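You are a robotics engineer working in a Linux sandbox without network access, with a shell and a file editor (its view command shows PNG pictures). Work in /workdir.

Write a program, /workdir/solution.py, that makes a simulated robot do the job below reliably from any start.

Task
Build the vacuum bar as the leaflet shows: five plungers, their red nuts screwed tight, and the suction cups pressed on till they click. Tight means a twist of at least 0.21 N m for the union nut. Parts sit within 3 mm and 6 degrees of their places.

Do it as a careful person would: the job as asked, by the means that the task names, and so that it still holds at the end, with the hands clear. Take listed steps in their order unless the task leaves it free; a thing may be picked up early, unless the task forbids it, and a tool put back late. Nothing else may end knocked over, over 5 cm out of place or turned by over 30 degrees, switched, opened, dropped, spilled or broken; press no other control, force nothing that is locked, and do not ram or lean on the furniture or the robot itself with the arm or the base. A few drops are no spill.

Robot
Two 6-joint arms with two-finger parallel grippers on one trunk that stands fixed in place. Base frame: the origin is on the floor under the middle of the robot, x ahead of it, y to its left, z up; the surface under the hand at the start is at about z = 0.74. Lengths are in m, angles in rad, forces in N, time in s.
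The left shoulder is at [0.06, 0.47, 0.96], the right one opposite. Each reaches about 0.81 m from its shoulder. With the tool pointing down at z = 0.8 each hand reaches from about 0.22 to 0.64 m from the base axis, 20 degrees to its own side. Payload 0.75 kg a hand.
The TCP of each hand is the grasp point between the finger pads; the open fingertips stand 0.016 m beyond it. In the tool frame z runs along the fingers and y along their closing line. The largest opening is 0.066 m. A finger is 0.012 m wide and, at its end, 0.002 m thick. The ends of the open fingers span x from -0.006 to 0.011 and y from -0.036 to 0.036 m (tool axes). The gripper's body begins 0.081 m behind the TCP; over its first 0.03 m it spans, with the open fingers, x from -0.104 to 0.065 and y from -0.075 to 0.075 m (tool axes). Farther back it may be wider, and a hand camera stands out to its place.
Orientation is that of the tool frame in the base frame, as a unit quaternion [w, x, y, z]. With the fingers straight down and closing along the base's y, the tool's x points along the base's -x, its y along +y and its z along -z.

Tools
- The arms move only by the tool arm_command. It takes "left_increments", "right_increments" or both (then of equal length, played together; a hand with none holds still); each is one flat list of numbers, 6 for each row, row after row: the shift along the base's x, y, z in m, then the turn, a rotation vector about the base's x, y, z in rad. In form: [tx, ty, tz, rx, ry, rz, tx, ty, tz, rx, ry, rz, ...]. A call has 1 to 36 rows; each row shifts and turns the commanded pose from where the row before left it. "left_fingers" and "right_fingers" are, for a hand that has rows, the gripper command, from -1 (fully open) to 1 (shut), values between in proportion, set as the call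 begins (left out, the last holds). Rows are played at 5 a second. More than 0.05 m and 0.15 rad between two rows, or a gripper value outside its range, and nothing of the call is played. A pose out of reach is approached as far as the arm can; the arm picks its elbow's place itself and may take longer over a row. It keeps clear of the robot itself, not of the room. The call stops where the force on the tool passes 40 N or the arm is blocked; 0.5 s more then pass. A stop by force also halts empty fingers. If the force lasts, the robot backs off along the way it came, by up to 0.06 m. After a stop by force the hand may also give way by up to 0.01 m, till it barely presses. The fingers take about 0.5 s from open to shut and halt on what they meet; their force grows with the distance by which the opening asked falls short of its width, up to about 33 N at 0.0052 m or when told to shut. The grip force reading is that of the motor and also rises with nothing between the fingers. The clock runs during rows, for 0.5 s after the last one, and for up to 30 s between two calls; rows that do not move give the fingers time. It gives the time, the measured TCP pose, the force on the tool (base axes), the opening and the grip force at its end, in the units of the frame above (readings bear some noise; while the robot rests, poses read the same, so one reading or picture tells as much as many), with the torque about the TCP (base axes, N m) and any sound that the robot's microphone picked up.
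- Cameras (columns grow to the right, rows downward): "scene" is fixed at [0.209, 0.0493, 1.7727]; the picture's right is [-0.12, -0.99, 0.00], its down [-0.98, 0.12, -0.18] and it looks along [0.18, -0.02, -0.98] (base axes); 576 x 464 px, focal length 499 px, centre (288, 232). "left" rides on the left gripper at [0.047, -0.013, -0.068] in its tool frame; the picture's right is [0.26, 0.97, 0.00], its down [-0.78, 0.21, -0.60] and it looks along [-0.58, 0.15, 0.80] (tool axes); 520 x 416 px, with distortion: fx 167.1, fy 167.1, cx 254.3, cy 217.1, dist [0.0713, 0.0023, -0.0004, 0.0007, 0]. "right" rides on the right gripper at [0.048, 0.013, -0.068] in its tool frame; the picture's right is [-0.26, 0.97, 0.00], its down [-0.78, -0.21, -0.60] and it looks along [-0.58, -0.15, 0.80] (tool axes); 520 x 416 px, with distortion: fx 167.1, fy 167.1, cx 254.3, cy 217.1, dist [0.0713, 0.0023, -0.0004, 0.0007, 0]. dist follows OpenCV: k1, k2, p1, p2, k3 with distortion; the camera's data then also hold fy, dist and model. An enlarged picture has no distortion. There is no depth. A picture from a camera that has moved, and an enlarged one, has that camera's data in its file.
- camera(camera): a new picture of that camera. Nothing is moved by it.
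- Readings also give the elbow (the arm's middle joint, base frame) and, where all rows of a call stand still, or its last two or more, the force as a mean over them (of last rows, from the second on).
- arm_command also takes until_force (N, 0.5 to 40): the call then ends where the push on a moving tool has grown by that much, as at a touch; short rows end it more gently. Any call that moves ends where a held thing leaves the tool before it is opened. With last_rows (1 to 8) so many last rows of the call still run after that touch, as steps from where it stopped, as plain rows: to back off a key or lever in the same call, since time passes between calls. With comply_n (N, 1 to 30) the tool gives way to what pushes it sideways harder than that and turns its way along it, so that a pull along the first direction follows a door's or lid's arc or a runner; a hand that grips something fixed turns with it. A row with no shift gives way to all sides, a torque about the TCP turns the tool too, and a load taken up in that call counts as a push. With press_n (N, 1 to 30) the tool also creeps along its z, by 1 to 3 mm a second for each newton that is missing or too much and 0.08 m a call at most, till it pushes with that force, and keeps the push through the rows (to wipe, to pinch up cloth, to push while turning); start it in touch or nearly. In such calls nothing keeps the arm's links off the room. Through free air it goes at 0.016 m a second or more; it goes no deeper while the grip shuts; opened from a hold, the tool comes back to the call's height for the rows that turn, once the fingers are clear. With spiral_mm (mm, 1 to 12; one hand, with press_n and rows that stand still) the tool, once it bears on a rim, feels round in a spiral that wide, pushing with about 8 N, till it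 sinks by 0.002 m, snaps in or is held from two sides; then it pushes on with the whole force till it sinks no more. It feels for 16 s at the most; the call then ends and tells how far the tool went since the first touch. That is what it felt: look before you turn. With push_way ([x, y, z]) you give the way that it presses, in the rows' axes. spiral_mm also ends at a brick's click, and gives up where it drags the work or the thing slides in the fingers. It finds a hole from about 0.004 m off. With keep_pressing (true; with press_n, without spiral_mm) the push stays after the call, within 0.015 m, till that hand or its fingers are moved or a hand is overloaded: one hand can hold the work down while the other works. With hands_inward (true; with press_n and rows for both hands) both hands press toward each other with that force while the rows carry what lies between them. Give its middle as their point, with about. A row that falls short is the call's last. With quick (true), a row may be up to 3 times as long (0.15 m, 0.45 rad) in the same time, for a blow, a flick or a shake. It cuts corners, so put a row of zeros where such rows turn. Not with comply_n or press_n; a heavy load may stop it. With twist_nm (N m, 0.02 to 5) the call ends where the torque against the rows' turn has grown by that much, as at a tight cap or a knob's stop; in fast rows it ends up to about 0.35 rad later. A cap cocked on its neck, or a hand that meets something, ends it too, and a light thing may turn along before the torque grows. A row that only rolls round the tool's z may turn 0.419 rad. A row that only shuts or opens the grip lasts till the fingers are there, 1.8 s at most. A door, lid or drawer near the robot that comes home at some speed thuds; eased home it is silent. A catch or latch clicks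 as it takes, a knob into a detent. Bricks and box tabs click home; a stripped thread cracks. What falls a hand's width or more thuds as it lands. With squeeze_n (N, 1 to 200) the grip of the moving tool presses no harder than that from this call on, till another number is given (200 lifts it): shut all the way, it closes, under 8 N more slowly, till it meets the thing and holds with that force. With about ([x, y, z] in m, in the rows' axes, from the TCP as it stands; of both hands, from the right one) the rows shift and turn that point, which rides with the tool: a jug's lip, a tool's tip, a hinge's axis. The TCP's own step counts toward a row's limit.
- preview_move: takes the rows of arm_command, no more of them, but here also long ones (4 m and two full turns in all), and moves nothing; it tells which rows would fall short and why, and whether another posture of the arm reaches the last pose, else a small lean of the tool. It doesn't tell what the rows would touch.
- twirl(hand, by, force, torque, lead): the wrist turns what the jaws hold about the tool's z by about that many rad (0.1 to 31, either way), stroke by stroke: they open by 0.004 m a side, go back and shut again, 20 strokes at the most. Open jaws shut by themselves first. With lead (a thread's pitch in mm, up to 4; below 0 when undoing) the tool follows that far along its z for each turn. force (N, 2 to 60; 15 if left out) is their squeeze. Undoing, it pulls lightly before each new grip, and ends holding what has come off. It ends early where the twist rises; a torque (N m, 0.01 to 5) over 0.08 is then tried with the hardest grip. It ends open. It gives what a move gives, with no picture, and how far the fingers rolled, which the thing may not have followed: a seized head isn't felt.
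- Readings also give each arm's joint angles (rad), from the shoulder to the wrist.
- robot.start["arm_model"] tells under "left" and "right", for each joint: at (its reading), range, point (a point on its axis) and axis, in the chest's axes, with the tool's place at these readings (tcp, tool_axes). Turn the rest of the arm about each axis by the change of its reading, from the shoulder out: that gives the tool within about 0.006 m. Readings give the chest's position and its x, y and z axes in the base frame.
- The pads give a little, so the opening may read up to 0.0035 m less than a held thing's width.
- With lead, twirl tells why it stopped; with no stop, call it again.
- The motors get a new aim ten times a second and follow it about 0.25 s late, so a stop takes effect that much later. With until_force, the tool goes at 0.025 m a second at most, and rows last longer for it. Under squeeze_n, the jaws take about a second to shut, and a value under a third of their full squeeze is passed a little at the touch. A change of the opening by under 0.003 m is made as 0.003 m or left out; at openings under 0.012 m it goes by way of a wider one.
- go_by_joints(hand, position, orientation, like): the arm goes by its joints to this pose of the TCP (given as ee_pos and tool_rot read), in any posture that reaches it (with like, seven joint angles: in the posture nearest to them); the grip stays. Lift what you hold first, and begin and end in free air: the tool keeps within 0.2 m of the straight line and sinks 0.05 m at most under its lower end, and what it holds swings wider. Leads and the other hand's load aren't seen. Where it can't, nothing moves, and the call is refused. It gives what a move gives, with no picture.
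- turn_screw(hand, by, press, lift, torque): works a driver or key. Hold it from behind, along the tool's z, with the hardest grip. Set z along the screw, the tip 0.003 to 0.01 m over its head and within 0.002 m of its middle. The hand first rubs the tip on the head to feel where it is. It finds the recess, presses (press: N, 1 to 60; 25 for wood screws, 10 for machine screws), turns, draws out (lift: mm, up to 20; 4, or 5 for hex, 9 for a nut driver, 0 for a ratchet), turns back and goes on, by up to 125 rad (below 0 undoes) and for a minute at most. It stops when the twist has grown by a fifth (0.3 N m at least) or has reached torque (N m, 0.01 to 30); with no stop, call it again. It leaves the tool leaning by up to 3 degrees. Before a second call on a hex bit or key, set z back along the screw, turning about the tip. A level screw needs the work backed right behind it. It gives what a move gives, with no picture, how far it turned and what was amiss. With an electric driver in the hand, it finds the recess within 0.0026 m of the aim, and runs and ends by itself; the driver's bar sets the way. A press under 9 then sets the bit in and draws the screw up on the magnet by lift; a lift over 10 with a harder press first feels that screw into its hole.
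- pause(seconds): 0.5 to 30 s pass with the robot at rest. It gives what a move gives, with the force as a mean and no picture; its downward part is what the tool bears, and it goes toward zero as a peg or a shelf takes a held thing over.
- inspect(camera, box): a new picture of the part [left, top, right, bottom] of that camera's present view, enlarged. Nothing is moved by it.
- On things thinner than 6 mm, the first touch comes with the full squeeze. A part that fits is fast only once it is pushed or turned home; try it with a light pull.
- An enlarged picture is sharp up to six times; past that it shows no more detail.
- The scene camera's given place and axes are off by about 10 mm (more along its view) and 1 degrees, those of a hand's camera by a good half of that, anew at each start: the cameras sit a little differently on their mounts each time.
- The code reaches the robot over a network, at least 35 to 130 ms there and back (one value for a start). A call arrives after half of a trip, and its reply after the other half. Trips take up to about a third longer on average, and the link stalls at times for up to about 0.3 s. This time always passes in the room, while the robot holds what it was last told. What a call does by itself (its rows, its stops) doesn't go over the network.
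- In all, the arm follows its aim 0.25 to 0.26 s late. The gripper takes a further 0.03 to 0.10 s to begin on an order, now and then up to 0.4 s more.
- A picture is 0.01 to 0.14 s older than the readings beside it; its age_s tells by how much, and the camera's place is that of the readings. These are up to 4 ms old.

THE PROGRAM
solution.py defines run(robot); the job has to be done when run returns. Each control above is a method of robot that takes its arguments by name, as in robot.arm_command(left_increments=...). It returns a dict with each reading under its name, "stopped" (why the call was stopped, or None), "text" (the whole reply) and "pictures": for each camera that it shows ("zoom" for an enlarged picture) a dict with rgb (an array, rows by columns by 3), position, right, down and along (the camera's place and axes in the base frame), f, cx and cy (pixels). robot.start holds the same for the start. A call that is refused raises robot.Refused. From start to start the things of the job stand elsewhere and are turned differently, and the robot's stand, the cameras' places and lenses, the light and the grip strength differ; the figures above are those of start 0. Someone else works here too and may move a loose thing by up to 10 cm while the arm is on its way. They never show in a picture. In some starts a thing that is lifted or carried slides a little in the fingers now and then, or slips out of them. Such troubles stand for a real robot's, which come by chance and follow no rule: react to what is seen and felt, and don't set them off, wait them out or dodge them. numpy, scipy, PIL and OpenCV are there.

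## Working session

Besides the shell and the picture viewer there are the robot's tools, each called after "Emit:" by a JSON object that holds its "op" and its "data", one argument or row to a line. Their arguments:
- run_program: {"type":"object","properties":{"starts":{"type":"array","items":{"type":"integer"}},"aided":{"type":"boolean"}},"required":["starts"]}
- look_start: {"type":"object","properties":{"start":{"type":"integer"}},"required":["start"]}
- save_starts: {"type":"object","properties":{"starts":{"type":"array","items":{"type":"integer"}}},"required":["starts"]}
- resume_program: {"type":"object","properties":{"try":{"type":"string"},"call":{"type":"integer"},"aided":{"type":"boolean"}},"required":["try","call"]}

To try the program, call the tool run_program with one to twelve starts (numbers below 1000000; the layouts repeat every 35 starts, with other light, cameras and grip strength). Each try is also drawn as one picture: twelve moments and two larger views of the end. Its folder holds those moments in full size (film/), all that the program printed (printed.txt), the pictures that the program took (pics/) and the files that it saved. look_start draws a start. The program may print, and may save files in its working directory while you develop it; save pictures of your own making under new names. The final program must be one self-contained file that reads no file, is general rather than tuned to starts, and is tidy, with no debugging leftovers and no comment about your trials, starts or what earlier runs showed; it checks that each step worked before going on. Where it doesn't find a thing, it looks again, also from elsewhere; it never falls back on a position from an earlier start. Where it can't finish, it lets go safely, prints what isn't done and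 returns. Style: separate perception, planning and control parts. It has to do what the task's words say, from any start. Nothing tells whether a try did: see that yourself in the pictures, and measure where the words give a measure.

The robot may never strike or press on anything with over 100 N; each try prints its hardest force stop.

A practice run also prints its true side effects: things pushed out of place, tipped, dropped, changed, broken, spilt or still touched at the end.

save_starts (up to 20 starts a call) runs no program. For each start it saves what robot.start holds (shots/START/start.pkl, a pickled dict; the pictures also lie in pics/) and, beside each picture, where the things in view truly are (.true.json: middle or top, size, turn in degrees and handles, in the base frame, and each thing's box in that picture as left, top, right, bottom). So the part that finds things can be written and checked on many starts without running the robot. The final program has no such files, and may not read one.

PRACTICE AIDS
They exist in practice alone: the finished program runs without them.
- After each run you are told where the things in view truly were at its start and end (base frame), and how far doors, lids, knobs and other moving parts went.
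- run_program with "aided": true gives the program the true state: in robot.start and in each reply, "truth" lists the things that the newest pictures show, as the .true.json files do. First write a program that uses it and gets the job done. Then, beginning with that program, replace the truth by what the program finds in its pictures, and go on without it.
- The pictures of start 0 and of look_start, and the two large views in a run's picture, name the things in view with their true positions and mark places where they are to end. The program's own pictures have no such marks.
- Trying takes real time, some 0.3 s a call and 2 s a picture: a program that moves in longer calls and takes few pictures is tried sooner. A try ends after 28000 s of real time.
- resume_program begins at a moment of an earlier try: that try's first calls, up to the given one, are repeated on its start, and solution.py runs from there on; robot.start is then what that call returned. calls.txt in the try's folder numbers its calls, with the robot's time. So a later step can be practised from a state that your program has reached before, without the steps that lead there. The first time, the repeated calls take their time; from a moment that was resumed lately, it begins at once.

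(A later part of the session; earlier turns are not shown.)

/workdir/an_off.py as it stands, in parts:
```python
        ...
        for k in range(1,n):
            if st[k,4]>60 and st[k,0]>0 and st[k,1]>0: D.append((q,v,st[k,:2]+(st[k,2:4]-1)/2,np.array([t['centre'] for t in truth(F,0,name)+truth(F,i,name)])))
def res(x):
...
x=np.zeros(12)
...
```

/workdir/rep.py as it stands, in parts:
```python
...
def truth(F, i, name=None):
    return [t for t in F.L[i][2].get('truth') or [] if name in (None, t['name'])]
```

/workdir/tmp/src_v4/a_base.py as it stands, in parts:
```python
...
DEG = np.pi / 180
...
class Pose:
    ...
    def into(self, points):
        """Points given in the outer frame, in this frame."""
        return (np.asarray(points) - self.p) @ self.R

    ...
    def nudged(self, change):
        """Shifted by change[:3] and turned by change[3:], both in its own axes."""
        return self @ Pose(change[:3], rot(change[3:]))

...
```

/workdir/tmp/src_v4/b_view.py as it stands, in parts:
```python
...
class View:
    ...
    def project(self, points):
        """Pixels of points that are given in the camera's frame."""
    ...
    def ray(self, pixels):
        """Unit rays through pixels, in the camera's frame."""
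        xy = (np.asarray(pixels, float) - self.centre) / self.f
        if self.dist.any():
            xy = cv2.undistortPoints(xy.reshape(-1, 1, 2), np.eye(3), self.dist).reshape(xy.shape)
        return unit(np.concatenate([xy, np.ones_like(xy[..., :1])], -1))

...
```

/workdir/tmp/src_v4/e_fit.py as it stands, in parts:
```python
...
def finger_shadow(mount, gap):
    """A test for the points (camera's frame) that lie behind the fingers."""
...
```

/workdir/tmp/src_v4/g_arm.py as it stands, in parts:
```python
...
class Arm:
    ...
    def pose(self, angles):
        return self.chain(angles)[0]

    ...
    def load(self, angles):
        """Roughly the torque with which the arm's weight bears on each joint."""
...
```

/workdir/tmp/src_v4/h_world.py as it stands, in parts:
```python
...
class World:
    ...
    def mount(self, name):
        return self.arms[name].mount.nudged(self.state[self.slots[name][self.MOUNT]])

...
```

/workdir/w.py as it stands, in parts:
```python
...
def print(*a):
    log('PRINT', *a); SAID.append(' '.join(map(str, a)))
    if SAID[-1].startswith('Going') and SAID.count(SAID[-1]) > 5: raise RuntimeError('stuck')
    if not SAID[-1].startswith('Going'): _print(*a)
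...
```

```bash
cd /workdir && cat > an_off2.py <<'EOF'
import sys
src=open('an_off.py').read().split('def res')[0].replace("st[k,4]>60 and st[k,0]>0 and st[k,1]>0","st[k,4]>80 and st[k,0]>0 and st[k,1]>0 and st[k,0]+st[k,2]<519 and not finger_shadow(arm.mount,.066)(v.ray(st[k,:2]+np.array([[-6,-6],[1,-6],[-6,1],[1,1]])+np.array([[0,0],[1,0],[0,1],[1,1]])*(st[k,2:4]+5))).any()").replace("truth(F,0,name)+truth(F,i,name)","truth(F,i,name) or truth(F,0,name)"); exec(src)
x0=np.r_[np.array(eval(sys.argv[4]))*DEG,np.zeros(12)]
def mk(f,sd):
    def res(x):
        out=[]
        for q,v,px,P in D:
            e=v.project((arm.pose(q+x[:6]+x[12:]*f(q))@arm.mount.nudged(x[6:12])).into(P))-px; out.append(np.clip(e[np.argmin(np.hypot(*e.T))],-60,60))
        return np.r_[np.ravel(out),x[:6]/(5*DEG),x[6:9]/.007,x[9:12]/(.5*DEG),x[12:]/sd]
    return res
for name,f,sd in (('none',lambda q:0*q,1),('sag',arm.load,.02),('scale',lambda q:q,.03),('back',lambda q:np.tanh(arm.load(q)/.05),.02)):
    res=mk(f,sd); x=x0
    for s in (8,3,1.5): x=least_squares(res,x,loss='cauchy',f_scale=s,x_scale=.01).x
    r=np.abs(res(x)[:-18]); print(name,len(D),x[:6]/DEG,x[6:9]*1000,x[9:12]/DEG,x[12:]*1000,np.percentile(r[r<20],[50,80,95]))
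EOF
./py an_off2.py 017_start2 left 820 "[-2.1,.6,-.4,6.1,-2.2,0]"; cat tmp/rec_*
```

```text
none 142 [-2.1  1.2 -0.8  5.7 -1.6 -0.1] [3.4 4.6 2.9] [-0.3 -0.1 -0.1] [0. 0. 0. 0. 0. 0.] [1.  2.3 4. ]
sag 142 [-2.7  4.8  3.3  6.1  0.1 -0.6] [5.1 4.6 4.4] [-0.7 -0.3 -0.3] [  0.   -5.7 -28.9  63.8  31.7   0.8] [0.7 1.4 3. ]
scale 142 [-3.4  0.4 -0.9  5.9  0.4 -0.1] [ 5.1 -3.5  8.9] [-1.3 -0.1 -0.1] [-17.1  -4.4   0.3 -53.9 -19.7   2.4] [0.5 1.1 2.4]
back 142 [-2.2  1.3 -1.1  5.9 -1.  -0. ] [1.7 3.6 4.6] [-0.8 -0.  -0. ] [ -0.    1.1  -1.    7.2  -3.4 -26.8] [0.7 1.7 4.9]
��]�(}�(�kind��sight��cam��numpy._core.multiarray��_reconstruct����numpy��ndarray���K��Cb���R�(KK��h�dtype����f8�����R�(K�<�NNNJ����J����Kt�b�C��]fW��?����C�? �8��?�t�bhh
K��h��R�(KKK��h�CH����@�?�Ģ��j�?Q�'���?�J<_�?�&&r۩�ktWNdȿ�r�������4L�Lb�?���T㿔t�b���mount�hh
K��h��R�(KK��h�C��B��U�?�8Z��������E����t�bhh
K��h��R�(KKK��h�CH�Ս����?�z�:�������u�5�(��?6i�q��?i ��\�?8�FM3?���U�k���?�t�b���gap�G?��?��held�N�bar�hh
K��h��R�(KK��h�C�����?1w1�<�?MI��?�t�bhh
K��h��R�(KKK��h�CH���*����}�?N���}�?N��?���*����?�t�b���gains�hh
K��h��R�(KK��h�Cĺ�4V��?��p��?W.@S�?�t�b�hand��left��loose�]�(�cup�hh
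K��h��R�(KK��h�CZ\��e�?4�����?MI��?�t�bhh
K��h��R�(KK��h�C�?�t�b��hIhh
K��h��R�(KK��h�C��,Y��?G�*b驺�MI��?�t�bhh
K��h��R�(KK��h�C�?�t�b��hIhh
K��h��R�(KK��h�C�d��v�?���"�ǿMI��?�t�bhh
K��h��R�(KK��h�C�?�t�b���plunger�hh
K��h��R�(KK��h�C%����?���c���?MI��?�t�bhh
K��h��R�(KK��h�C�?�t�b��hqhh
K��h��R�(KK��h�C�<��T�?ڽ��Z�?MI��?�t�bhh
K��h��R�(KK��h�C�?�t�b���nut�hh
K��h��R�(KK��h�C�,UY��?
�+տMI��?�t�bhh
K��h��R�(KK��h�C�?�t�b��h�hh
K��h��R�(KK��h�C,OA?�5�?�����NοMI��?�t�bhh
K��h��R�(KK��h�C�?�t�b��h�hh
K��h��R�(KK��h�C���z]��?%�!��ిMI��?�t�bhh
K��h��R�(KK��h�C�?�t�b��hIhh
K��h��R�(KK��h�C'��盢�?�W��ǿMI��?�t�bhh
K��h��R�(KK��h�C�?�t�b��hqhh
K��h��R�(KK��h�C����6��?~ټ���?MI��?�t�bhh
K��h��R�(KK��h�C�?�t�b��hqhh
K��h��R�(KK��h�C��wox�?bޢa�?MI��?�t�bhh
K��h��R�(KK��h�C�?�t�b��hqhh
K��h��R�(KK��h�C`�����?�~L�i��?MI��?�t�bhh
K��h��R�(KK��h�C�?�t�b��hIhh
K��h��R�(KK��h�Ch�4�,�?����`nԿMI��?�t�bhh
K��h��R�(KK��h�C�?�t�b��h�hh
K��h��R�(KK��h�C;9�B�?a�%��?MI��?�t�bhh
K��h��R�(KK��h�C�?�t�b��h�hh
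K��h��R�(KK��h�Cn����?�i�x[ZտMI��?�t�bhh
K��h��R�(KK��h�C�?�t�b��e�stacks�]�(]��socket�hh
K��h��R�(KK��h�C�0�H�?�q�5��=�T2�?�t�bhh
K��h��R�(KK��h�C�?�t�b��a]�jhh
K��h��R�(KK��h�CO�s�t��?ݛ/���=�T2�?�t�bhh
K��h��R�(KK��h�C�?�t�b��a]�jhh
K��h��R�(KK��h�C�����?1w1�<�?=�T2�?�t�bhh
K��h��R�(KK��h�C�?�t�b��a]�jhh
K��h��R�(KK��h�C9�V�x�?SLZN�I�?=�T2�?�t�bhh
K��h��R�(KK��h�C�?�t�b��a]�jhh
K��h��R�(KK��h�C��K�C�?�4��J��?=�T2�?�t�bhh
K��h��R�(KK��h�C�?�t�b��ae�thing�hqhh
K��h��R�(KK��h�C�<��T�?ڽ��Z�?MI��?�t�bhh
K��h��R�(KK��h�C�?�t�b���number�N�call�K3�result���file��*/workdir/runs/016_start0/pics/062_zoom.png��pic�}�(�position�hh
K��h��R�(KK��h�f8�����R�(KhNNNJ����J����Kt�b�C�Zd;��?�H.�!��?�	��?�t�b�right�hh
K��h��R�(KK��jt�C��\m���?V}��b�?��x�&1���t�b�down�hh
K��h��R�(KK��jt�C������?a��+e���|a2U�?�t�b�along�hh
K��h��R�(KK��jt�CR'�����?���_vOƿ�i�q��俔t�b�f�G@������͌cx�G@h<����͌cy�G@��age_s�G?�A�7Kƨu�
held_after�Nu}�(hhhhh
K��h��R�(KK��h�C���h��?��p~�%�?��ø���?�t�bhh
K��h��R�(KKK��h�CH��P>Y�?<&���?���fg�?�'}2ga�?Eѡ����$����ǿ6��o;���F�Ρ�?&�n<�㿔t�b��h hh
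K��h��R�(KK��h�CIE�W�?F#	@�W���_&2B����t�bhh
K��h��R�(KKK��h�CH4wvd���?��B���A�C�T�⿵������?������?Bp�є2�?ǟGK�U?���M.S��H�{��?�t�b��h.G?��?�h/Nh0hh
K��h��R�(KK��h�C���ش�?G�P��E�?}v�ʨ�?�t�bhh
K��h��R�(KKK��h�CH�� �B%��jد	���jد	���?�� �B%���?�t�b��h>hAhEhFhG]�(hIhh
K��h��R�(KK��h�Cj��p+j�?�ޡ���?}v�ʨ�?�t�bhh
K��h��R�(KK��h�C�?�t�b��hIhh
K��h��R�(KK��h�Cg�8�U��?���<�˺�}v�ʨ�?�t�bhh
K��h��R�(KK��h�C�?�t�b��hIhh
K��h��R�(KK��h�Cϱ���x�?բ��z�ǿ}v�ʨ�?�t�bhh
K��h��R�(KK��h�C�?�t�b��hqhh
K��h��R�(KK��h�Cr8����?�'	iKm�?}v�ʨ�?�t�bhh
K��h��R�(KK��h�C�?�t�b��hqhh
K��h��R�(KK��h�C�~����?#s*��<�?}v�ʨ�?�t�bhh
K��h��R�(KK��h�C�?�t�b��h�hh
K��h��R�(KK��h�C��&b���?^��q1տ}v�ʨ�?�t�bhh
K��h��R�(KK��h�C�?�t�b��h�hh
K��h��R�(KK��h�Cr��a�9�?�1t�IZο}v�ʨ�?�t�bhh
K��h��R�(KK��h�C�?�t�b��h�hh
K��h��R�(KK��h�C,%�4���?��,����}v�ʨ�?�t�bhh
K��h��R�(KK��h�C�?�t�b��hIhh
K��h��R�(KK��h�CU@�*��?k�W)�ǿ}v�ʨ�?�t�bhh
K��h��R�(KK��h�C�?�t�b��hqhh
K��h��R�(KK��h�C�ZU���?R;If���?}v�ʨ�?�t�bhh
K��h��R�(KK��h�C�?�t�b��hqhh
K��h��R�(KK��h�C�h�Mc��?Sa�$A�?}v�ʨ�?�t�bhh
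K��h��R�(KK��h�C�?�t�b��hqhh
K��h��R�(KK��h�C
�]%t��?<b;6��?}v�ʨ�?�t�bhh
K��h��R�(KK��h�C�?�t�b��hIhh
K��h��R�(KK��h�C���/+.�?ĀsX�vԿ}v�ʨ�?�t�bhh
K��h��R�(KK��h�C�?�t�b��h�hh
K��h��R�(KK��h�Ci�;QRL�?�8�j��?}v�ʨ�?�t�bhh
K��h��R�(KK��h�C�?�t�b��h�hh
K��h��R�(KK��h�C�� ���?��+_տ}v�ʨ�?�t�bhh
K��h��R�(KK��h�C�?�t�b��ej]�(]�jhh
K��h��R�(KK��h�C�ߕ���?L�u|B��%=2�?�t�bhh
K��h��R�(KK��h�C�?�t�b��a]�jhh
K��h��R�(KK��h�C]�����?��G�H<��%=2�?�t�bhh
K��h��R�(KK��h�C�?�t�b��a]�jhh
K��h��R�(KK��h�C���ش�?G�P��E�?%=2�?�t�bhh
K��h��R�(KK��h�C�?�t�b��a]�jhh
K��h��R�(KK��h�Cќ.����?Yx��/�?%=2�?�t�bhh
K��h��R�(KK��h�C�?�t�b��a]�jhh
K��h��R�(KK��h�C��aX'M�?T
�,��?%=2�?�t�bhh
K��h��R�(KK��h�C�?�t�b��aejXhqhh
K��h��R�(KK��h�C�~����?#s*��<�?}v�ʨ�?�t�bhh
K��h��R�(KK��h�C�?�t�b��jfNjgK5jh�ji�*/workdir/runs/016_start0/pics/064_zoom.png�jk}�(�position�hh
K��h��R�(KK��h�f8�����R�(KhNNNJ����J����Kt�b�Cc�ZB>��?�W�2ı�?��ʡE��?�t�b�right�hh
K��h��R�(KK��j��C-C��6�?Zd;�O��?{�/L�
���t�b�down�hh
K��h��R�(KK��j��C�46<�?�Zd;���Q����?�t�b�along�hh
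K��h��R�(KK��j��C9��m4��?!�rh��Ŀ��忔t�bj�G@�H�cx�G@n�����͌cy�G@v�33333�age_s�G?�;dZ�uj�Nu}�(h�
sight_held�hhh
K��h��R�(KK��h�C<�HE�?�=l~�?��x���?�t�bhh
K��h��R�(KKK��h�CH�#����?sm�@���?��Ih�?x�ug�?�B�	���)9-9�ǿ�Bi�K��#�ȐE�?#]�2��㿔t�b��h hh
K��h��R�(KK��h�CK�5�W�?���T��	(�%����t�bhh
K��h��R�(KKK��h�CH.�"��?��!����C�9ӧ⿼�E���?��m���?����0�?��۞U�V?@[��S�5�39��?�t�b��h.G?�L�_��h/hqhh
K��h��R�(KK��h�C�m�"�ȋ?/[��[C�����?�?�t�bhh
K��h��R�(KK��h�C�U�_��п��Th�c��g�t�b��h0hh
K��h��R�(KK��h�C��4o��?�f��	>�?Db����?�t�bhh
K��h��R�(KKK��h�CH����6��EO;ܥ��EO;ܥ��?����6���?�t�b��h>hAhEhFhG]�(hIhh
K��h��R�(KK��h�C�}�oj�?�c�Gو�?Db����?�t�bhh
K��h��R�(KK��h�C�?�t�b��hIhh
K��h��R�(KK��h�C�����?���ͺ�Db����?�t�bhh
K��h��R�(KK��h�C�?�t�b��hIhh
K��h��R�(KK��h�C�3y�?�}>d�ǿDb����?�t�bhh
K��h��R�(KK��h�C�?�t�b��hqhh
K��h��R�(KK��h�C���BK��?���i�k�?Db����?�t�bhh
K��h��R�(KK��h�C�?�t�b��h�hh
K��h��R�(KK��h�C��~Q���?x�	�1տDb����?�t�bhh
K��h��R�(KK��h�C�?�t�b��h�hh
K��h��R�(KK��h�C#U�b�9�?�/^A�ZοDb����?�t�bhh
K��h��R�(KK��h�C�?�t�b��h�hh
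K��h��R�(KK��h�C!0E�[��?�[������Db����?�t�bhh
K��h��R�(KK��h�C�?�t�b��hIhh
K��h��R�(KK��h�C�J�M���? ���ǿDb����?�t�bhh
K��h��R�(KK��h�C�?�t�b��hqhh
K��h��R�(KK��h�C�}_Lj��?ɖ0n��?Db����?�t�bhh
K��h��R�(KK��h�C�?�t�b��hqhh
K��h��R�(KK��h�Cs��p��?L��y@�?Db����?�t�bhh
K��h��R�(KK��h�C�?�t�b��hqhh
K��h��R�(KK��h�C/�x�&��?ӟZ`��?Db����?�t�bhh
K��h��R�(KK��h�C�?�t�b��hIhh
K��h��R�(KK��h�CCIT.�?؞��iwԿDb����?�t�bhh
K��h��R�(KK��h�C�?�t�b��h�hh
K��h��R�(KK��h�Cʸ��M�?|,>�J�?Db����?�t�bhh
K��h��R�(KK��h�C�?�t�b��h�hh
K��h��R�(KK��h�ChG���?&,y�k_տDb����?�t�bhh
K��h��R�(KK��h�C�?�t�b��ej]�(]�jhh
K��h��R�(KK��h�C�!4S��?��I*�B��4�(�1�?�t�bhh
K��h��R�(KK��h�C�?�t�b��a]�jhh
K��h��R�(KK��h�C���5��?�b"#->��4�(�1�?�t�bhh
K��h��R�(KK��h�C�?�t�b��a]�jhh
K��h��R�(KK��h�C��4o��?�f��	>�?4�(�1�?�t�bhh
K��h��R�(KK��h�C�?�t�b��a]�jhh
K��h��R�(KK��h�C_����?$�s��.�?4�(�1�?�t�bhh
K��h��R�(KK��h�C�?�t�b��a]�jhh
K��h��R�(KK��h�C>�M�?�$�[���?4�(�1�?�t�bhh
K��h��R�(KK��h�C�?�t�b��aejgK9jh�ji�*/workdir/runs/016_start0/pics/069_zoom.png�jk}�(�position�hh
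K��h��R�(KK��h�f8�����R�(KhNNNJ����J����Kt�b�C"�uq�?=,Ԛ��?ۊ�e���?�t�b�right�hh
K��h��R�(KK��j4�C[B>�٬�?+��ݓ��?�<,Ԛ���t�b�down�hh
K��h��R�(KK��j4�Co�ŏ1�?X9��v����#�����?�t�b�along�hh
K��h��R�(KK��j4�C�9#J{��?�ŏ1wſd�]K�忔t�bj�G@�Bfffff�cx�G@q�cy�G@qs33333�age_s�G?�dZ�1uj�hqhh
K��h��R�(KK��h�C�g��։?�k�s�*4�Z���㫫?�t�bhh
K��h��R�(KK��h�CU�J�N?п�3�#�?:sB�t�b��u}�(hj�hhh
K��h��R�(KK��h�C�U��?��H.��?�5�M J�?�t�bhh
K��h��R�(KKK��h�CH/�	
(R�?��?�E��?&�����?�[���u�?+�s�ѿz� ��ۿ�e�%'�����W���?�c���㿔t�b��h hh
K��h��R�(KK��h�CK�5�W�?���T��	(�%����t�bhh
K��h��R�(KKK��h�CH.�"��?��!����C�9ӧ⿼�E���?��m���?����0�?��۞U�V?@[��S�5�39��?�t�b��h.G?�L�_��h/hqjRjX��h0hh
K��h��R�(KK��h�C��4o��?�f��	>�?Db����?�t�bhh
K��h��R�(KKK��h�CH����6��EO;ܥ��EO;ܥ��?����6���?�t�b��h>hAhEhFhG]�(hIhh
K��h��R�(KK��h�C�}�oj�?�c�Gو�?Db����?�t�bhh
K��h��R�(KK��h�C�?�t�b��hIhh
K��h��R�(KK��h�C�����?���ͺ�Db����?�t�bhh
K��h��R�(KK��h�C�?�t�b��hIhh
K��h��R�(KK��h�C�3y�?�}>d�ǿDb����?�t�bhh
K��h��R�(KK��h�C�?�t�b��hqhh
K��h��R�(KK��h�C���BK��?���i�k�?Db����?�t�bhh
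K��h��R�(KK��h�C�?�t�b��h�hh
K��h��R�(KK��h�C��~Q���?x�	�1տDb����?�t�bhh
K��h��R�(KK��h�C�?�t�b��h�hh
K��h��R�(KK��h�C#U�b�9�?�/^A�ZοDb����?�t�bhh
K��h��R�(KK��h�C�?�t�b��h�hh
K��h��R�(KK��h�C!0E�[��?�[������Db����?�t�bhh
K��h��R�(KK��h�C�?�t�b��hIhh
K��h��R�(KK��h�C�J�M���? ���ǿDb����?�t�bhh
K��h��R�(KK��h�C�?�t�b��hqhh
K��h��R�(KK��h�C�}_Lj��?ɖ0n��?Db����?�t�bhh
K��h��R�(KK��h�C�?�t�b��hqhh
K��h��R�(KK��h�Cs��p��?L��y@�?Db����?�t�bhh
K��h��R�(KK��h�C�?�t�b��hqhh
K��h��R�(KK��h�C/�x�&��?ӟZ`��?Db����?�t�bhh
K��h��R�(KK��h�C�?�t�b��hIhh
K��h��R�(KK��h�CCIT.�?؞��iwԿDb����?�t�bhh
K��h��R�(KK��h�C�?�t�b��h�hh
K��h��R�(KK��h�Cʸ��M�?|,>�J�?Db����?�t�bhh
K��h��R�(KK��h�C�?�t�b��h�hh
K��h��R�(KK��h�ChG���?&,y�k_տDb����?�t�bhh
K��h��R�(KK��h�C�?�t�b��ej]�(]�jhh
K��h��R�(KK��h�C�!4S��?��I*�B��4�(�1�?�t�bhh
K��h��R�(KK��h�C�?�t�b��a]�jhh
K��h��R�(KK��h�C���5��?�b"#->��4�(�1�?�t�bhh
K��h��R�(KK��h�C�?�t�b��a]�jhh
K��h��R�(KK��h�C��4o��?�f��	>�?4�(�1�?�t�bhh
K��h��R�(KK��h�C�?�t�b��a]�jhh
K��h��R�(KK��h�C_����?$�s��.�?4�(�1�?�t�bhh
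K��h��R�(KK��h�C�?�t�b��a]�jhh
K��h��R�(KK��h�C>�M�?�$�[���?4�(�1�?�t�bhh
K��h��R�(KK��h�C�?�t�b��aejgK;jh�ji�*/workdir/runs/016_start0/pics/072_zoom.png�jk}�(�position�hh
K��h��R�(KK��h�f8�����R�(KhNNNJ����J����Kt�b�C���K7�?���V�/�?�b�=y�?�t�b�right�hh
K��h��R�(KK��j��C�;Nё\�?�G�z�?�s�򱿔t�b�down�hh
K��h��R�(KK��j��C�rh��|�?�����Bѿ��B�i��?�t�b�along�hh
K��h��R�(KK��j��C�ͪ��V�?�K7�A`ٿo�ŏ1忔t�bj�G@~��cx�G@p��cy�G@s�����͌age_s�G?��E���uj�hqhh
K��h��R�(KK��h�CD����?\2�{+�d�|�˫?�t�bhh
K��h��R�(KK��h�CF/��пk�s�V�?#�^��t�b��u}�(hhhhh
K��h��R�(KK��h�C�U��?��H.��?�5�M J�?�t�bhh
K��h��R�(KKK��h�CH/�	
(R�?��?�E��?&�����?�[���u�?+�s�ѿz� ��ۿ�e�%'�����W���?�c���㿔t�b��h hh
K��h��R�(KK��h�CK�5�W�?���T��	(�%����t�bhh
K��h��R�(KKK��h�CH.�"��?��!����C�9ӧ⿼�E���?��m���?����0�?��۞U�V?@[��S�5�39��?�t�b��h.G?�L�_��h/hqj�j���h0hh
K��h��R�(KK��h�C��4o��?�f��	>�?Db����?�t�bhh
K��h��R�(KKK��h�CH����6��EO;ܥ��EO;ܥ��?����6���?�t�b��h>hAhEhFhG]�(hIhh
K��h��R�(KK��h�C�}�oj�?�c�Gو�?Db����?�t�bhh
K��h��R�(KK��h�C�?�t�b��hIhh
K��h��R�(KK��h�C�����?���ͺ�Db����?�t�bhh
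K��h��R�(KK��h�C�?�t�b��hIhh
K��h��R�(KK��h�C�3y�?�}>d�ǿDb����?�t�bhh
K��h��R�(KK��h�C�?�t�b��hqhh
K��h��R�(KK��h�C���BK��?���i�k�?Db����?�t�bhh
K��h��R�(KK��h�C�?�t�b��h�hh
K��h��R�(KK��h�C��~Q���?x�	�1տDb����?�t�bhh
K��h��R�(KK��h�C�?�t�b��h�hh
K��h��R�(KK��h�C#U�b�9�?�/^A�ZοDb����?�t�bhh
K��h��R�(KK��h�C�?�t�b��h�hh
< truncated lines 251-39263 >
...���?��ٶ0̿�Q�3��?�t�bhh
K��h��R�(KK��h�C�?�t�b��hIhh
K��h��R�(KK��h�CC������?ed>8��?�Q�3��?�t�bhh
K��h��R�(KK��h�C�?�t�b��hdhh
K��h��R�(KK��h�C�BR���?�f,��˿�Q�3��?�t�bhh
K��h��R�(KK��h�C�?�t�b��hdhh
K��h��R�(KK��h�C)��K]��?=�^ex���Q�3��?�t�bhh
K��h��R�(KK��h�C�?�t�b��hdhh
K��h��R�(KK��h�C��c6���?,�|��?�Q�3��?�t�bhh
K��h��R�(KK��h�C�?�t�b��hIhh
K��h��R�(KK��h�C�>�,���?�1����?�Q�3��?�t�bhh
K��h��R�(KK��h�C�?�t�b��hIhh
K��h��R�(KK��h�C�,Y�l"�?�����I?�Q�3��?�t�bhh
K��h��R�(KK��h�C�?�t�b��ej]�(]�(jhh
K��h��R�(KK��h�C�dl��?�9+{E���0k:�?�t�bhh
K��h��R�(KK��h�C�?�t�b��hhh
K��h��R�(KK��h�C�dl��?�9+{E��g14�H�?�t�bhh
K��h��R�(KK��h�C�?�t�b��hIhh
K��h��R�(KK��h�C�dl��?�9+{E��X�~�Ѡ�?�t�bhh
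K��h��R�(KK��h�C�?�t�b��e]�(jhh
K��h��R�(KK��h�C��39�#�?��/�?�0k:�?�t�bhh
K��h��R�(KK��h�C�?�t�b��hhh
K��h��R�(KK��h�C��39�#�?��/�?g14�H�?�t�bhh
K��h��R�(KK��h�C�?�t�b��e]�(jhh
K��h��R�(KK��h�C��J(��?�k.���?�0k:�?�t�bhh
K��h��R�(KK��h�C�?�t�b��hhh
K��h��R�(KK��h�C��J(��?�k.���?g14�H�?�t�bhh
K��h��R�(KK��h�C�?�t�b��e]�(jhh
K��h��R�(KK��h�C�Ja�F�?�����?�0k:�?�t�bhh
K��h��R�(KK��h�C�?�t�b��hhh
K��h��R�(KK��h�C�Ja�F�?�����?g14�H�?�t�bhh
K��h��R�(KK��h�C�?�t�b��e]�(jhh
K��h��R�(KK��h�C�$�pǯ�?��zK��?�0k:�?�t�bhh
K��h��R�(KK��h�C�?�t�b��hhh
K��h��R�(KK��h�C�$�pǯ�?��zK��?g14�H�?�t�bhh
K��h��R�(KK��h�C�?�t�b��eejXhIhh
K��h��R�(KK��h�C�dl��?�9+{E��X�~�Ѡ�?�t�bhh
K��h��R�(KK��h�C�?�t�b��jfKjgM�jhNjij�jk}�(j�j�j&�j)�j-�j0�j4�j7�j�G@Xj;�G@rXj<�G@u$�����j=�G?�����+uj�Nu}�(hhhhh
K��h��R�(KK��h�C�W����?��H�c���w8<���?�t�bhh
K��h��R�(KKK��h�CH������U�
�?�?�����?���q��?+i����?l���>��?j$ݩ$�?ȗ(����?����Eտ�t�b��h hh
K��h��R�(KK��h�C�<��?��?��2M�?�O2tc����t�bhh
K��h��R�(KKK��h�CH����Xѿ�܂���?`��_��y�QL��?�%`�̿T�U7%WĿ�P#�aFk����L�㿖��^��?�t�b��h.G?��$�/h/Nh0hh
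K��h��R�(KK��h�C��J(��?�k.���?�Q�3��?�t�bhh
K��h��R�(KKK��h�CHT���ȿ�5uf��5uf�?T���ȿ�?�t�b��h>hAhEhFhG]�(hIhh
K��h��R�(KK��h�Cu�Fh\��?�z�.��?�Q�3��?�t�bhh
K��h��R�(KK��h�C�?�t�b��hdhh
K��h��R�(KK��h�CW�4�a�?��y�wÿ�Q�3��?�t�bhh
K��h��R�(KK��h�C�?�t�b��hdhh
K��h��R�(KK��h�Cy�����?��ٶ0̿�Q�3��?�t�bhh
K��h��R�(KK��h�C�?�t�b��hIhh
K��h��R�(KK��h�CC������?ed>8��?�Q�3��?�t�bhh
K��h��R�(KK��h�C�?�t�b��hdhh
K��h��R�(KK��h�C�BR���?�f,��˿�Q�3��?�t�bhh
K��h��R�(KK��h�C�?�t�b��hdhh
K��h��R�(KK��h�C)��K]��?=�^ex���Q�3��?�t�bhh
K��h��R�(KK��h�C�?�t�b��hdhh
K��h��R�(KK��h�C��c6���?,�|��?�Q�3��?�t�bhh
K��h��R�(KK��h�C�?�t�b��hIhh
K��h��R�(KK��h�C�>�,���?�1����?�Q�3��?�t�bhh
K��h��R�(KK��h�C�?�t�b��hIhh
K��h��R�(KK��h�C�,Y�l"�?�����I?�Q�3��?�t�bhh
K��h��R�(KK��h�C�?�t�b��ej]�(]�(jhh
K��h��R�(KK��h�C�dl��?�9+{E���0k:�?�t�bhh
K��h��R�(KK��h�C�?�t�b��hhh
K��h��R�(KK��h�C�dl��?�9+{E��g14�H�?�t�bhh
K��h��R�(KK��h�C�?�t�b��hIhh
K��h��R�(KK��h�C�dl��?�9+{E��X�~�Ѡ�?�t�bhh
K��h��R�(KK��h�C�?�t�b��e]�(jhh
K��h��R�(KK��h�C��39�#�?��/�?�0k:�?�t�bhh
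K��h��R�(KK��h�C�?�t�b��hhh
K��h��R�(KK��h�C��39�#�?��/�?g14�H�?�t�bhh
K��h��R�(KK��h�C�?�t�b��e]�(jhh
K��h��R�(KK��h�C��J(��?�k.���?�0k:�?�t�bhh
K��h��R�(KK��h�C�?�t�b��hhh
K��h��R�(KK��h�C��J(��?�k.���?g14�H�?�t�bhh
K��h��R�(KK��h�C�?�t�b��e]�(jhh
K��h��R�(KK��h�C�Ja�F�?�����?�0k:�?�t�bhh
K��h��R�(KK��h�C�?�t�b��hhh
K��h��R�(KK��h�C�Ja�F�?�����?g14�H�?�t�bhh
K��h��R�(KK��h�C�?�t�b��e]�(jhh
K��h��R�(KK��h�C�$�pǯ�?��zK��?�0k:�?�t�bhh
K��h��R�(KK��h�C�?�t�b��hhh
K��h��R�(KK��h�C�$�pǯ�?��zK��?g14�H�?�t�bhh
K��h��R�(KK��h�C�?�t�b��eejXhhh
K��h��R�(KK��h�C�dl��?�9+{E��g14�H�?�t�bhh
K��h��R�(KK��h�C�?�t�b��jfKjgM�jh�ji�*/workdir/runs/016_start9/pics/482_zoom.png�jk}�(�position�hh
K��h��R�(KK��h�f8�����R�(KhNNNJ����J����Kt�b�C�sF���?�:M���� �rh��?�t�b�right�hh
K��h��R�(KK��jȥ�Co���T��ʡE��?ё\�C��?�t�b�down�hh
K��h��R�(KK��jȥ�C���ׁs�?&S��:�?���z6�?�t�b�along�hh
K��h��R�(KK��jȥ�C�
F%u�?��e��a�?�\m���׿�t�bj�G@{�fffff�cx�G@pc33333�cy�G@l�33333�age_s�G?�bM���uj�Nu}�(hjphhh
K��h��R�(KK��h�C�W����?��H�c���w8<���?�t�bhh
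K��h��R�(KKK��h�CH������U�
�?�?�����?���q��?+i����?l���>��?j$ݩ$�?ȗ(����?����Eտ�t�b��h hh
K��h��R�(KK��h�C�<��?��?��2M�?�O2tc����t�bhh
K��h��R�(KKK��h�CH����Xѿ�܂���?`��_��y�QL��?�%`�̿T�U7%WĿ�P#�aFk����L�㿖��^��?�t�b��h.G?��$�/h/Nh0hh
K��h��R�(KK��h�C��J(��?�k.���?�Q�3��?�t�bhh
K��h��R�(KKK��h�CHT���ȿ�5uf��5uf�?T���ȿ�?�t�b��h>hAhEhFhG]�(hIhh
K��h��R�(KK��h�Cu�Fh\��?�z�.��?�Q�3��?�t�bhh
K��h��R�(KK��h�C�?�t�b��hdhh
K��h��R�(KK��h�CW�4�a�?��y�wÿ�Q�3��?�t�bhh
K��h��R�(KK��h�C�?�t�b��hdhh
K��h��R�(KK��h�Cy�����?��ٶ0̿�Q�3��?�t�bhh
K��h��R�(KK��h�C�?�t�b��hIhh
K��h��R�(KK��h�CC������?ed>8��?�Q�3��?�t�bhh
K��h��R�(KK��h�C�?�t�b��hdhh
K��h��R�(KK��h�C�BR���?�f,��˿�Q�3��?�t�bhh
K��h��R�(KK��h�C�?�t�b��hdhh
K��h��R�(KK��h�C)��K]��?=�^ex���Q�3��?�t�bhh
K��h��R�(KK��h�C�?�t�b��hdhh
K��h��R�(KK��h�C��c6���?,�|��?�Q�3��?�t�bhh
K��h��R�(KK��h�C�?�t�b��hIhh
K��h��R�(KK��h�C�>�,���?�1����?�Q�3��?�t�bhh
K��h��R�(KK��h�C�?�t�b��hIhh
K��h��R�(KK��h�C�,Y�l"�?�����I?�Q�3��?�t�bhh
K��h��R�(KK��h�C�?�t�b��ej]�(]�(jhh
K��h��R�(KK��h�C�dl��?�9+{E���0k:�?�t�bhh
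K��h��R�(KK��h�C�?�t�b��hhh
K��h��R�(KK��h�C�dl��?�9+{E��g14�H�?�t�bhh
K��h��R�(KK��h�C�?�t�b��hIhh
K��h��R�(KK��h�C�dl��?�9+{E��X�~�Ѡ�?�t�bhh
K��h��R�(KK��h�C�?�t�b��e]�(jhh
K��h��R�(KK��h�C��39�#�?��/�?�0k:�?�t�bhh
K��h��R�(KK��h�C�?�t�b��hhh
K��h��R�(KK��h�C��39�#�?��/�?g14�H�?�t�bhh
K��h��R�(KK��h�C�?�t�b��e]�(jhh
K��h��R�(KK��h�C��J(��?�k.���?�0k:�?�t�bhh
K��h��R�(KK��h�C�?�t�b��hhh
K��h��R�(KK��h�C��J(��?�k.���?g14�H�?�t�bhh
K��h��R�(KK��h�C�?�t�b��e]�(jhh
K��h��R�(KK��h�C�Ja�F�?�����?�0k:�?�t�bhh
K��h��R�(KK��h�C�?�t�b��hhh
K��h��R�(KK��h�C�Ja�F�?�����?g14�H�?�t�bhh
K��h��R�(KK��h�C�?�t�b��e]�(jhh
K��h��R�(KK��h�C�$�pǯ�?��zK��?�0k:�?�t�bhh
K��h��R�(KK��h�C�?�t�b��hhh
K��h��R�(KK��h�C�$�pǯ�?��zK��?g14�H�?�t�bhh
K��h��R�(KK��h�C�?�t�b��eejXhIhh
K��h��R�(KK��h�C�dl��?�9+{E��X�~�Ѡ�?�t�bhh
K��h��R�(KK��h�C�?�t�b��jfKjgM�jhNjij��jk}�(j��jĥj̥jϥjӥj֥jڥjݥj�G@{�fffffj�G@pc33333j�G@l�33333j�G?�bM���uj�Nu}�(hhhhh
K��h��R�(KK��h�C�^�6���?P,��ҏ��)>�U�I�?�t�bhh
K��h��R�(KKK��h�CH��	������1�
�?Z�����?�\��h
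�?������?@'�����?~���u&�?�F̙��?�����gտ�t�b��h hh
K��h��R�(KK��h�C�<��?��?��2M�?�O2tc����t�bhh
K��h��R�(KKK��h�CH����Xѿ�܂���?`��_��y�QL��?�%`�̿T�U7%WĿ�P#�aFk����L�㿖��^��?�t�b��h.G?��$�/h/Nh0hh
K��h��R�(KK��h�C��J(��?�k.���?�Q�3��?�t�bhh
K��h��R�(KKK��h�CHT���ȿ�5uf��5uf�?T���ȿ�?�t�b��h>hAhEhFhG]�(hIhh
K��h��R�(KK��h�Cu�Fh\��?�z�.��?�Q�3��?�t�bhh
K��h��R�(KK��h�C�?�t�b��hdhh
K��h��R�(KK��h�CW�4�a�?��y�wÿ�Q�3��?�t�bhh
K��h��R�(KK��h�C�?�t�b��hdhh
K��h��R�(KK��h�Cy�����?��ٶ0̿�Q�3��?�t�bhh
K��h��R�(KK��h�C�?�t�b��hIhh
K��h��R�(KK��h�CC������?ed>8��?�Q�3��?�t�bhh
K��h��R�(KK��h�C�?�t�b��hdhh
K��h��R�(KK��h�C�BR���?�f,��˿�Q�3��?�t�bhh
K��h��R�(KK��h�C�?�t�b��hdhh
K��h��R�(KK��h�C)��K]��?=�^ex���Q�3��?�t�bhh
K��h��R�(KK��h�C�?�t�b��hdhh
K��h��R�(KK��h�C��c6���?,�|��?�Q�3��?�t�bhh
K��h��R�(KK��h�C�?�t�b��hIhh
K��h��R�(KK��h�C�>�,���?�1����?�Q�3��?�t�bhh
K��h��R�(KK��h�C�?�t�b��hIhh
K��h��R�(KK��h�C�,Y�l"�?�����I?�Q�3��?�t�bhh
K��h��R�(KK��h�C�?�t�b��ej]�(]�(jhh
K��h��R�(KK��h�C�dl��?�9+{E���0k:�?�t�bhh
K��h��R�(KK��h�C�?�t�b��hhh
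K��h��R�(KK��h�C�dl��?�9+{E��g14�H�?�t�bhh
K��h��R�(KK��h�C�?�t�b��hIhh
K��h��R�(KK��h�C�dl��?�9+{E��X�~�Ѡ�?�t�bhh
K��h��R�(KK��h�C�?�t�b��e]�(jhh
K��h��R�(KK��h�C��39�#�?��/�?�0k:�?�t�bhh
K��h��R�(KK��h�C�?�t�b��hhh
K��h��R�(KK��h�C��39�#�?��/�?g14�H�?�t�bhh
K��h��R�(KK��h�C�?�t�b��e]�(jhh
K��h��R�(KK��h�C��J(��?�k.���?�0k:�?�t�bhh
K��h��R�(KK��h�C�?�t�b��hhh
K��h��R�(KK��h�C��J(��?�k.���?g14�H�?�t�bhh
K��h��R�(KK��h�C�?�t�b��e]�(jhh
K��h��R�(KK��h�C�Ja�F�?�����?�0k:�?�t�bhh
K��h��R�(KK��h�C�?�t�b��hhh
K��h��R�(KK��h�C�Ja�F�?�����?g14�H�?�t�bhh
K��h��R�(KK��h�C�?�t�b��e]�(jhh
K��h��R�(KK��h�C�$�pǯ�?��zK��?�0k:�?�t�bhh
K��h��R�(KK��h�C�?�t�b��hhh
K��h��R�(KK��h�C�$�pǯ�?��zK��?g14�H�?�t�bhh
K��h��R�(KK��h�C�?�t�b��eejXhhh
K��h��R�(KK��h�C�dl��?�9+{E��g14�H�?�t�bhh
K��h��R�(KK��h�C�?�t�b��jfKjgM�jh�ji�*/workdir/runs/016_start9/pics/484_zoom.png�jk}�(�position�hh
K��h��R�(KK��h�f8�����R�(KhNNNJ����J����Kt�b�C�3��7��?�9#J{����ͪ��V�?�t�b�right�hh
K��h��R�(KK��jn��C_)�Ǻ�O��e��?RI��&��?�t�b�down�hh
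K��h��R�(KK��jn��C��a��4�?V}��b�?[Ӽ��?�t�b�along�hh
K��h��R�(KK��jn��Ca��+e�?�+e�X�?ؿ�t�bj�G@�������cx�G@r`�cy�G@t��age_s�G?�hr� Ĝuj�Nu}�(hjphhh
K��h��R�(KK��h�C�^�6���?P,��ҏ��)>�U�I�?�t�bhh
K��h��R�(KKK��h�CH��	������1�
�?Z�����?�\��h
�?������?@'�����?~���u&�?�F̙��?�����gտ�t�b��h hh
K��h��R�(KK��h�C�<��?��?��2M�?�O2tc����t�bhh
K��h��R�(KKK��h�CH����Xѿ�܂���?`��_��y�QL��?�%`�̿T�U7%WĿ�P#�aFk����L�㿖��^��?�t�b��h.G?��$�/h/Nh0hh
K��h��R�(KK��h�C��J(��?�k.���?�Q�3��?�t�bhh
K��h��R�(KKK��h�CHT���ȿ�5uf��5uf�?T���ȿ�?�t�b��h>hAhEhFhG]�(hIhh
K��h��R�(KK��h�Cu�Fh\��?�z�.��?�Q�3��?�t�bhh
K��h��R�(KK��h�C�?�t�b��hdhh
K��h��R�(KK��h�CW�4�a�?��y�wÿ�Q�3��?�t�bhh
K��h��R�(KK��h�C�?�t�b��hdhh
K��h��R�(KK��h�Cy�����?��ٶ0̿�Q�3��?�t�bhh
K��h��R�(KK��h�C�?�t�b��hIhh
K��h��R�(KK��h�CC������?ed>8��?�Q�3��?�t�bhh
K��h��R�(KK��h�C�?�t�b��hdhh
K��h��R�(KK��h�C�BR���?�f,��˿�Q�3��?�t�bhh
K��h��R�(KK��h�C�?�t�b��hdhh
K��h��R�(KK��h�C)��K]��?=�^ex���Q�3��?�t�bhh
K��h��R�(KK��h�C�?�t�b��hdhh
K��h��R�(KK��h�C��c6���?,�|��?�Q�3��?�t�bhh
K��h��R�(KK��h�C�?�t�b��hIhh
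K��h��R�(KK��h�C�>�,���?�1����?�Q�3��?�t�bhh
K��h��R�(KK��h�C�?�t�b��hIhh
K��h��R�(KK��h�C�,Y�l"�?�����I?�Q�3��?�t�bhh
K��h��R�(KK��h�C�?�t�b��ej]�(]�(jhh
K��h��R�(KK��h�C�dl��?�9+{E���0k:�?�t�bhh
K��h��R�(KK��h�C�?�t�b��hhh
K��h��R�(KK��h�C�dl��?�9+{E��g14�H�?�t�bhh
K��h��R�(KK��h�C�?�t�b��hIhh
K��h��R�(KK��h�C�dl��?�9+{E��X�~�Ѡ�?�t�bhh
K��h��R�(KK��h�C�?�t�b��e]�(jhh
K��h��R�(KK��h�C��39�#�?��/�?�0k:�?�t�bhh
K��h��R�(KK��h�C�?�t�b��hhh
K��h��R�(KK��h�C��39�#�?��/�?g14�H�?�t�bhh
K��h��R�(KK��h�C�?�t�b��e]�(jhh
K��h��R�(KK��h�C��J(��?�k.���?�0k:�?�t�bhh
K��h��R�(KK��h�C�?�t�b��hhh
K��h��R�(KK��h�C��J(��?�k.���?g14�H�?�t�bhh
K��h��R�(KK��h�C�?�t�b��e]�(jhh
K��h��R�(KK��h�C�Ja�F�?�����?�0k:�?�t�bhh
K��h��R�(KK��h�C�?�t�b��hhh
K��h��R�(KK��h�C�Ja�F�?�����?g14�H�?�t�bhh
K��h��R�(KK��h�C�?�t�b��e]�(jhh
K��h��R�(KK��h�C�$�pǯ�?��zK��?�0k:�?�t�bhh
K��h��R�(KK��h�C�?�t�b��hhh
K��h��R�(KK��h�C�$�pǯ�?��zK��?g14�H�?�t�bhh
K��h��R�(KK��h�C�?�t�b��eejXhIhh
K��h��R�(KK��h�C�dl��?�9+{E��X�~�Ѡ�?�t�bhh
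K��h��R�(KK��h�C�?�t�b��jfKjgM�jhNjije�jk}�(jg�jj�jr�ju�jy�j|�j��j��j�G@������j��G@r`j��G@t�j��G?�hr� Ĝuj�Nue.017_start5 1037 1038 478
017_start6 983 984 384
```

```bash
cd /workdir && rm tmp/rec_0*.pkl
cat > an_off3.py <<'EOF'
import sys
exec(open('an_off2.py').read().split('x0=')[0])
from scipy.optimize import least_squares
Q=np.array([d[0] for d in D]); q0=np.array([-.6,.2,1.5,0,1.2,0]); uq,inv=np.unique(Q,axis=0,return_inverse=True); v=D[0][1]; LD=np.array([arm.load(q) for q in uq])
def mk(fs):
    Fs=[f for f,_ in fs]; sd=np.repeat([s for _,s in fs],6)
    def res(x):
        A=uq+x[:6]+sum(x[12+6*k:18+6*k]*f for k,f in enumerate(Fs)); M=arm.mount.nudged(x[6:12]); C=[arm.pose(a)@M for a in A]; out=[]
        for (q,_,px,P),i in zip(D,inv):
            e=v.project(C[i].into(P))-px; out.append(np.clip(e[np.argmin(np.hypot(*e.T))],-60,60))
        return np.r_[np.ravel(out),x[:6]/(5*DEG),x[6:9]/.007,x[9:12]/(.5*DEG),x[12:]/sd]
    return res,12+len(sd)
x6=np.array(eval(sys.argv[4]))*DEG
for name,fs in (('sag',[(LD-LD.mean(0),.02)]),('scale',[(uq-q0,.03)]),('both',[(uq-q0,.03),(LD-LD.mean(0),.02)]),('sincos',[(np.sin(uq-q0),.03),(np.cos(uq-q0)-1,.03)])):
    res,n=mk(fs); x=np.r_[x6,np.zeros(n-6)]
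    for s in (4,1.2): x=least_squares(res,x,loss='cauchy',f_scale=s,x_scale=.01,max_nfev=15).x
    r=np.abs(res(x)[:-n]); print(sys.argv[1][4:],hand[0],name,len(D),x[:6]/DEG,(x[12:]*1000).round().astype(int).tolist(),np.percentile(r[r<20],[50,80,95]).round(2).tolist())
EOF
./py an_off3.py 017_start2 left 820 "[-2.1,.6,-.4,6.1,-2.2,0]"; ./py an_off3.py 017_start2 right 820 "[-.7,0,.5,2,-1,2.7]";  ./py an_off3.py 017_start6 left 200 "[1.2,-.5,.4,-3.4,-.2,1.8]"; cat tmp/rec_?.txt
```

```text
start2 l sag 142 [-2.7  2.9 -3.5  6.   0.6 -0.6] [0, -6, -31, 64, 31, 1] [0.71, 1.38, 3.24]
start2 l scale 142 [-2.8  0.4 -0.9  5.9 -0.9 -0.1] [-17, -3, 1, -54, -19, 2] [0.45, 1.1, 2.38]
start2 l both 142 [-2.6  0.4 -0.4  5.8 -1.3 -0. ] [-10, -5, -38, -20, -51, 5, 0, -11, -12, 19, -22, 0] [0.44, 1.09, 2.25]
start2 l sincos 142 [-2.7  0.1 -0.   5.7 -1.9 -0.2] [-26, 7, 13, -47, -10, 5, 41, 18, 37, -109, -24, -13] [0.41, 1.07, 1.89]
start2 r sag 194 [-0.6 -2.1  2.1  1.8 -1.4  2.8] [0, 2, -5, 26, 33, -1] [0.46, 1.02, 1.88]
start2 r scale 194 [-1.  -2.3  1.3  1.8 -0.4  2.7] [5, 3, -6, -23, -25, -1] [0.48, 1.0, 1.52]
start2 r both 194 [-1.  -1.9  1.1  1.8 -0.3  2.7] [5, 65, -8, -17, -18, -1, 0, -12, -5, 10, 22, -1] [0.47, 0.95, 1.51]
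start2 r sincos 194 [-1.1 -1.8  1.7  1.8 -1.1  2.8] [10, -5, -13, -12, -26, 4, 0, -5, -20, -2, 54, 8] [0.42, 0.86, 1.47]
start6 l sag 23 [ 1.2  0.5 -0.4 -3.4  0.1  2.8] [0, 0, -5, -4, -14, 0] [0.41, 1.17, 2.03]
start6 l scale 23 [ 1.3  1.7 -2.  -3.1  1.5  2.1] [0, 1, 13, -7, 21, -13] [0.45, 1.09, 1.63]
start6 l both 23 [ 1.2  1.6 -1.3 -3.1  1.1  2.1] [7, -41, 11, -7, 19, -9, 0, 10, -8, 1, -1, 0] [0.47, 0.79, 1.43]
start6 l sincos 23 [ 1.2  1.4 -1.1 -3.   0.9  2.1] [6, 22, 18, -7, 29, -4, 0, 48, 0, 1, 6, -9] [0.46, 0.63, 1.58]
017_start5 1037 1038 478
017_start1 737 738 294
017_start6 983 984 384
```

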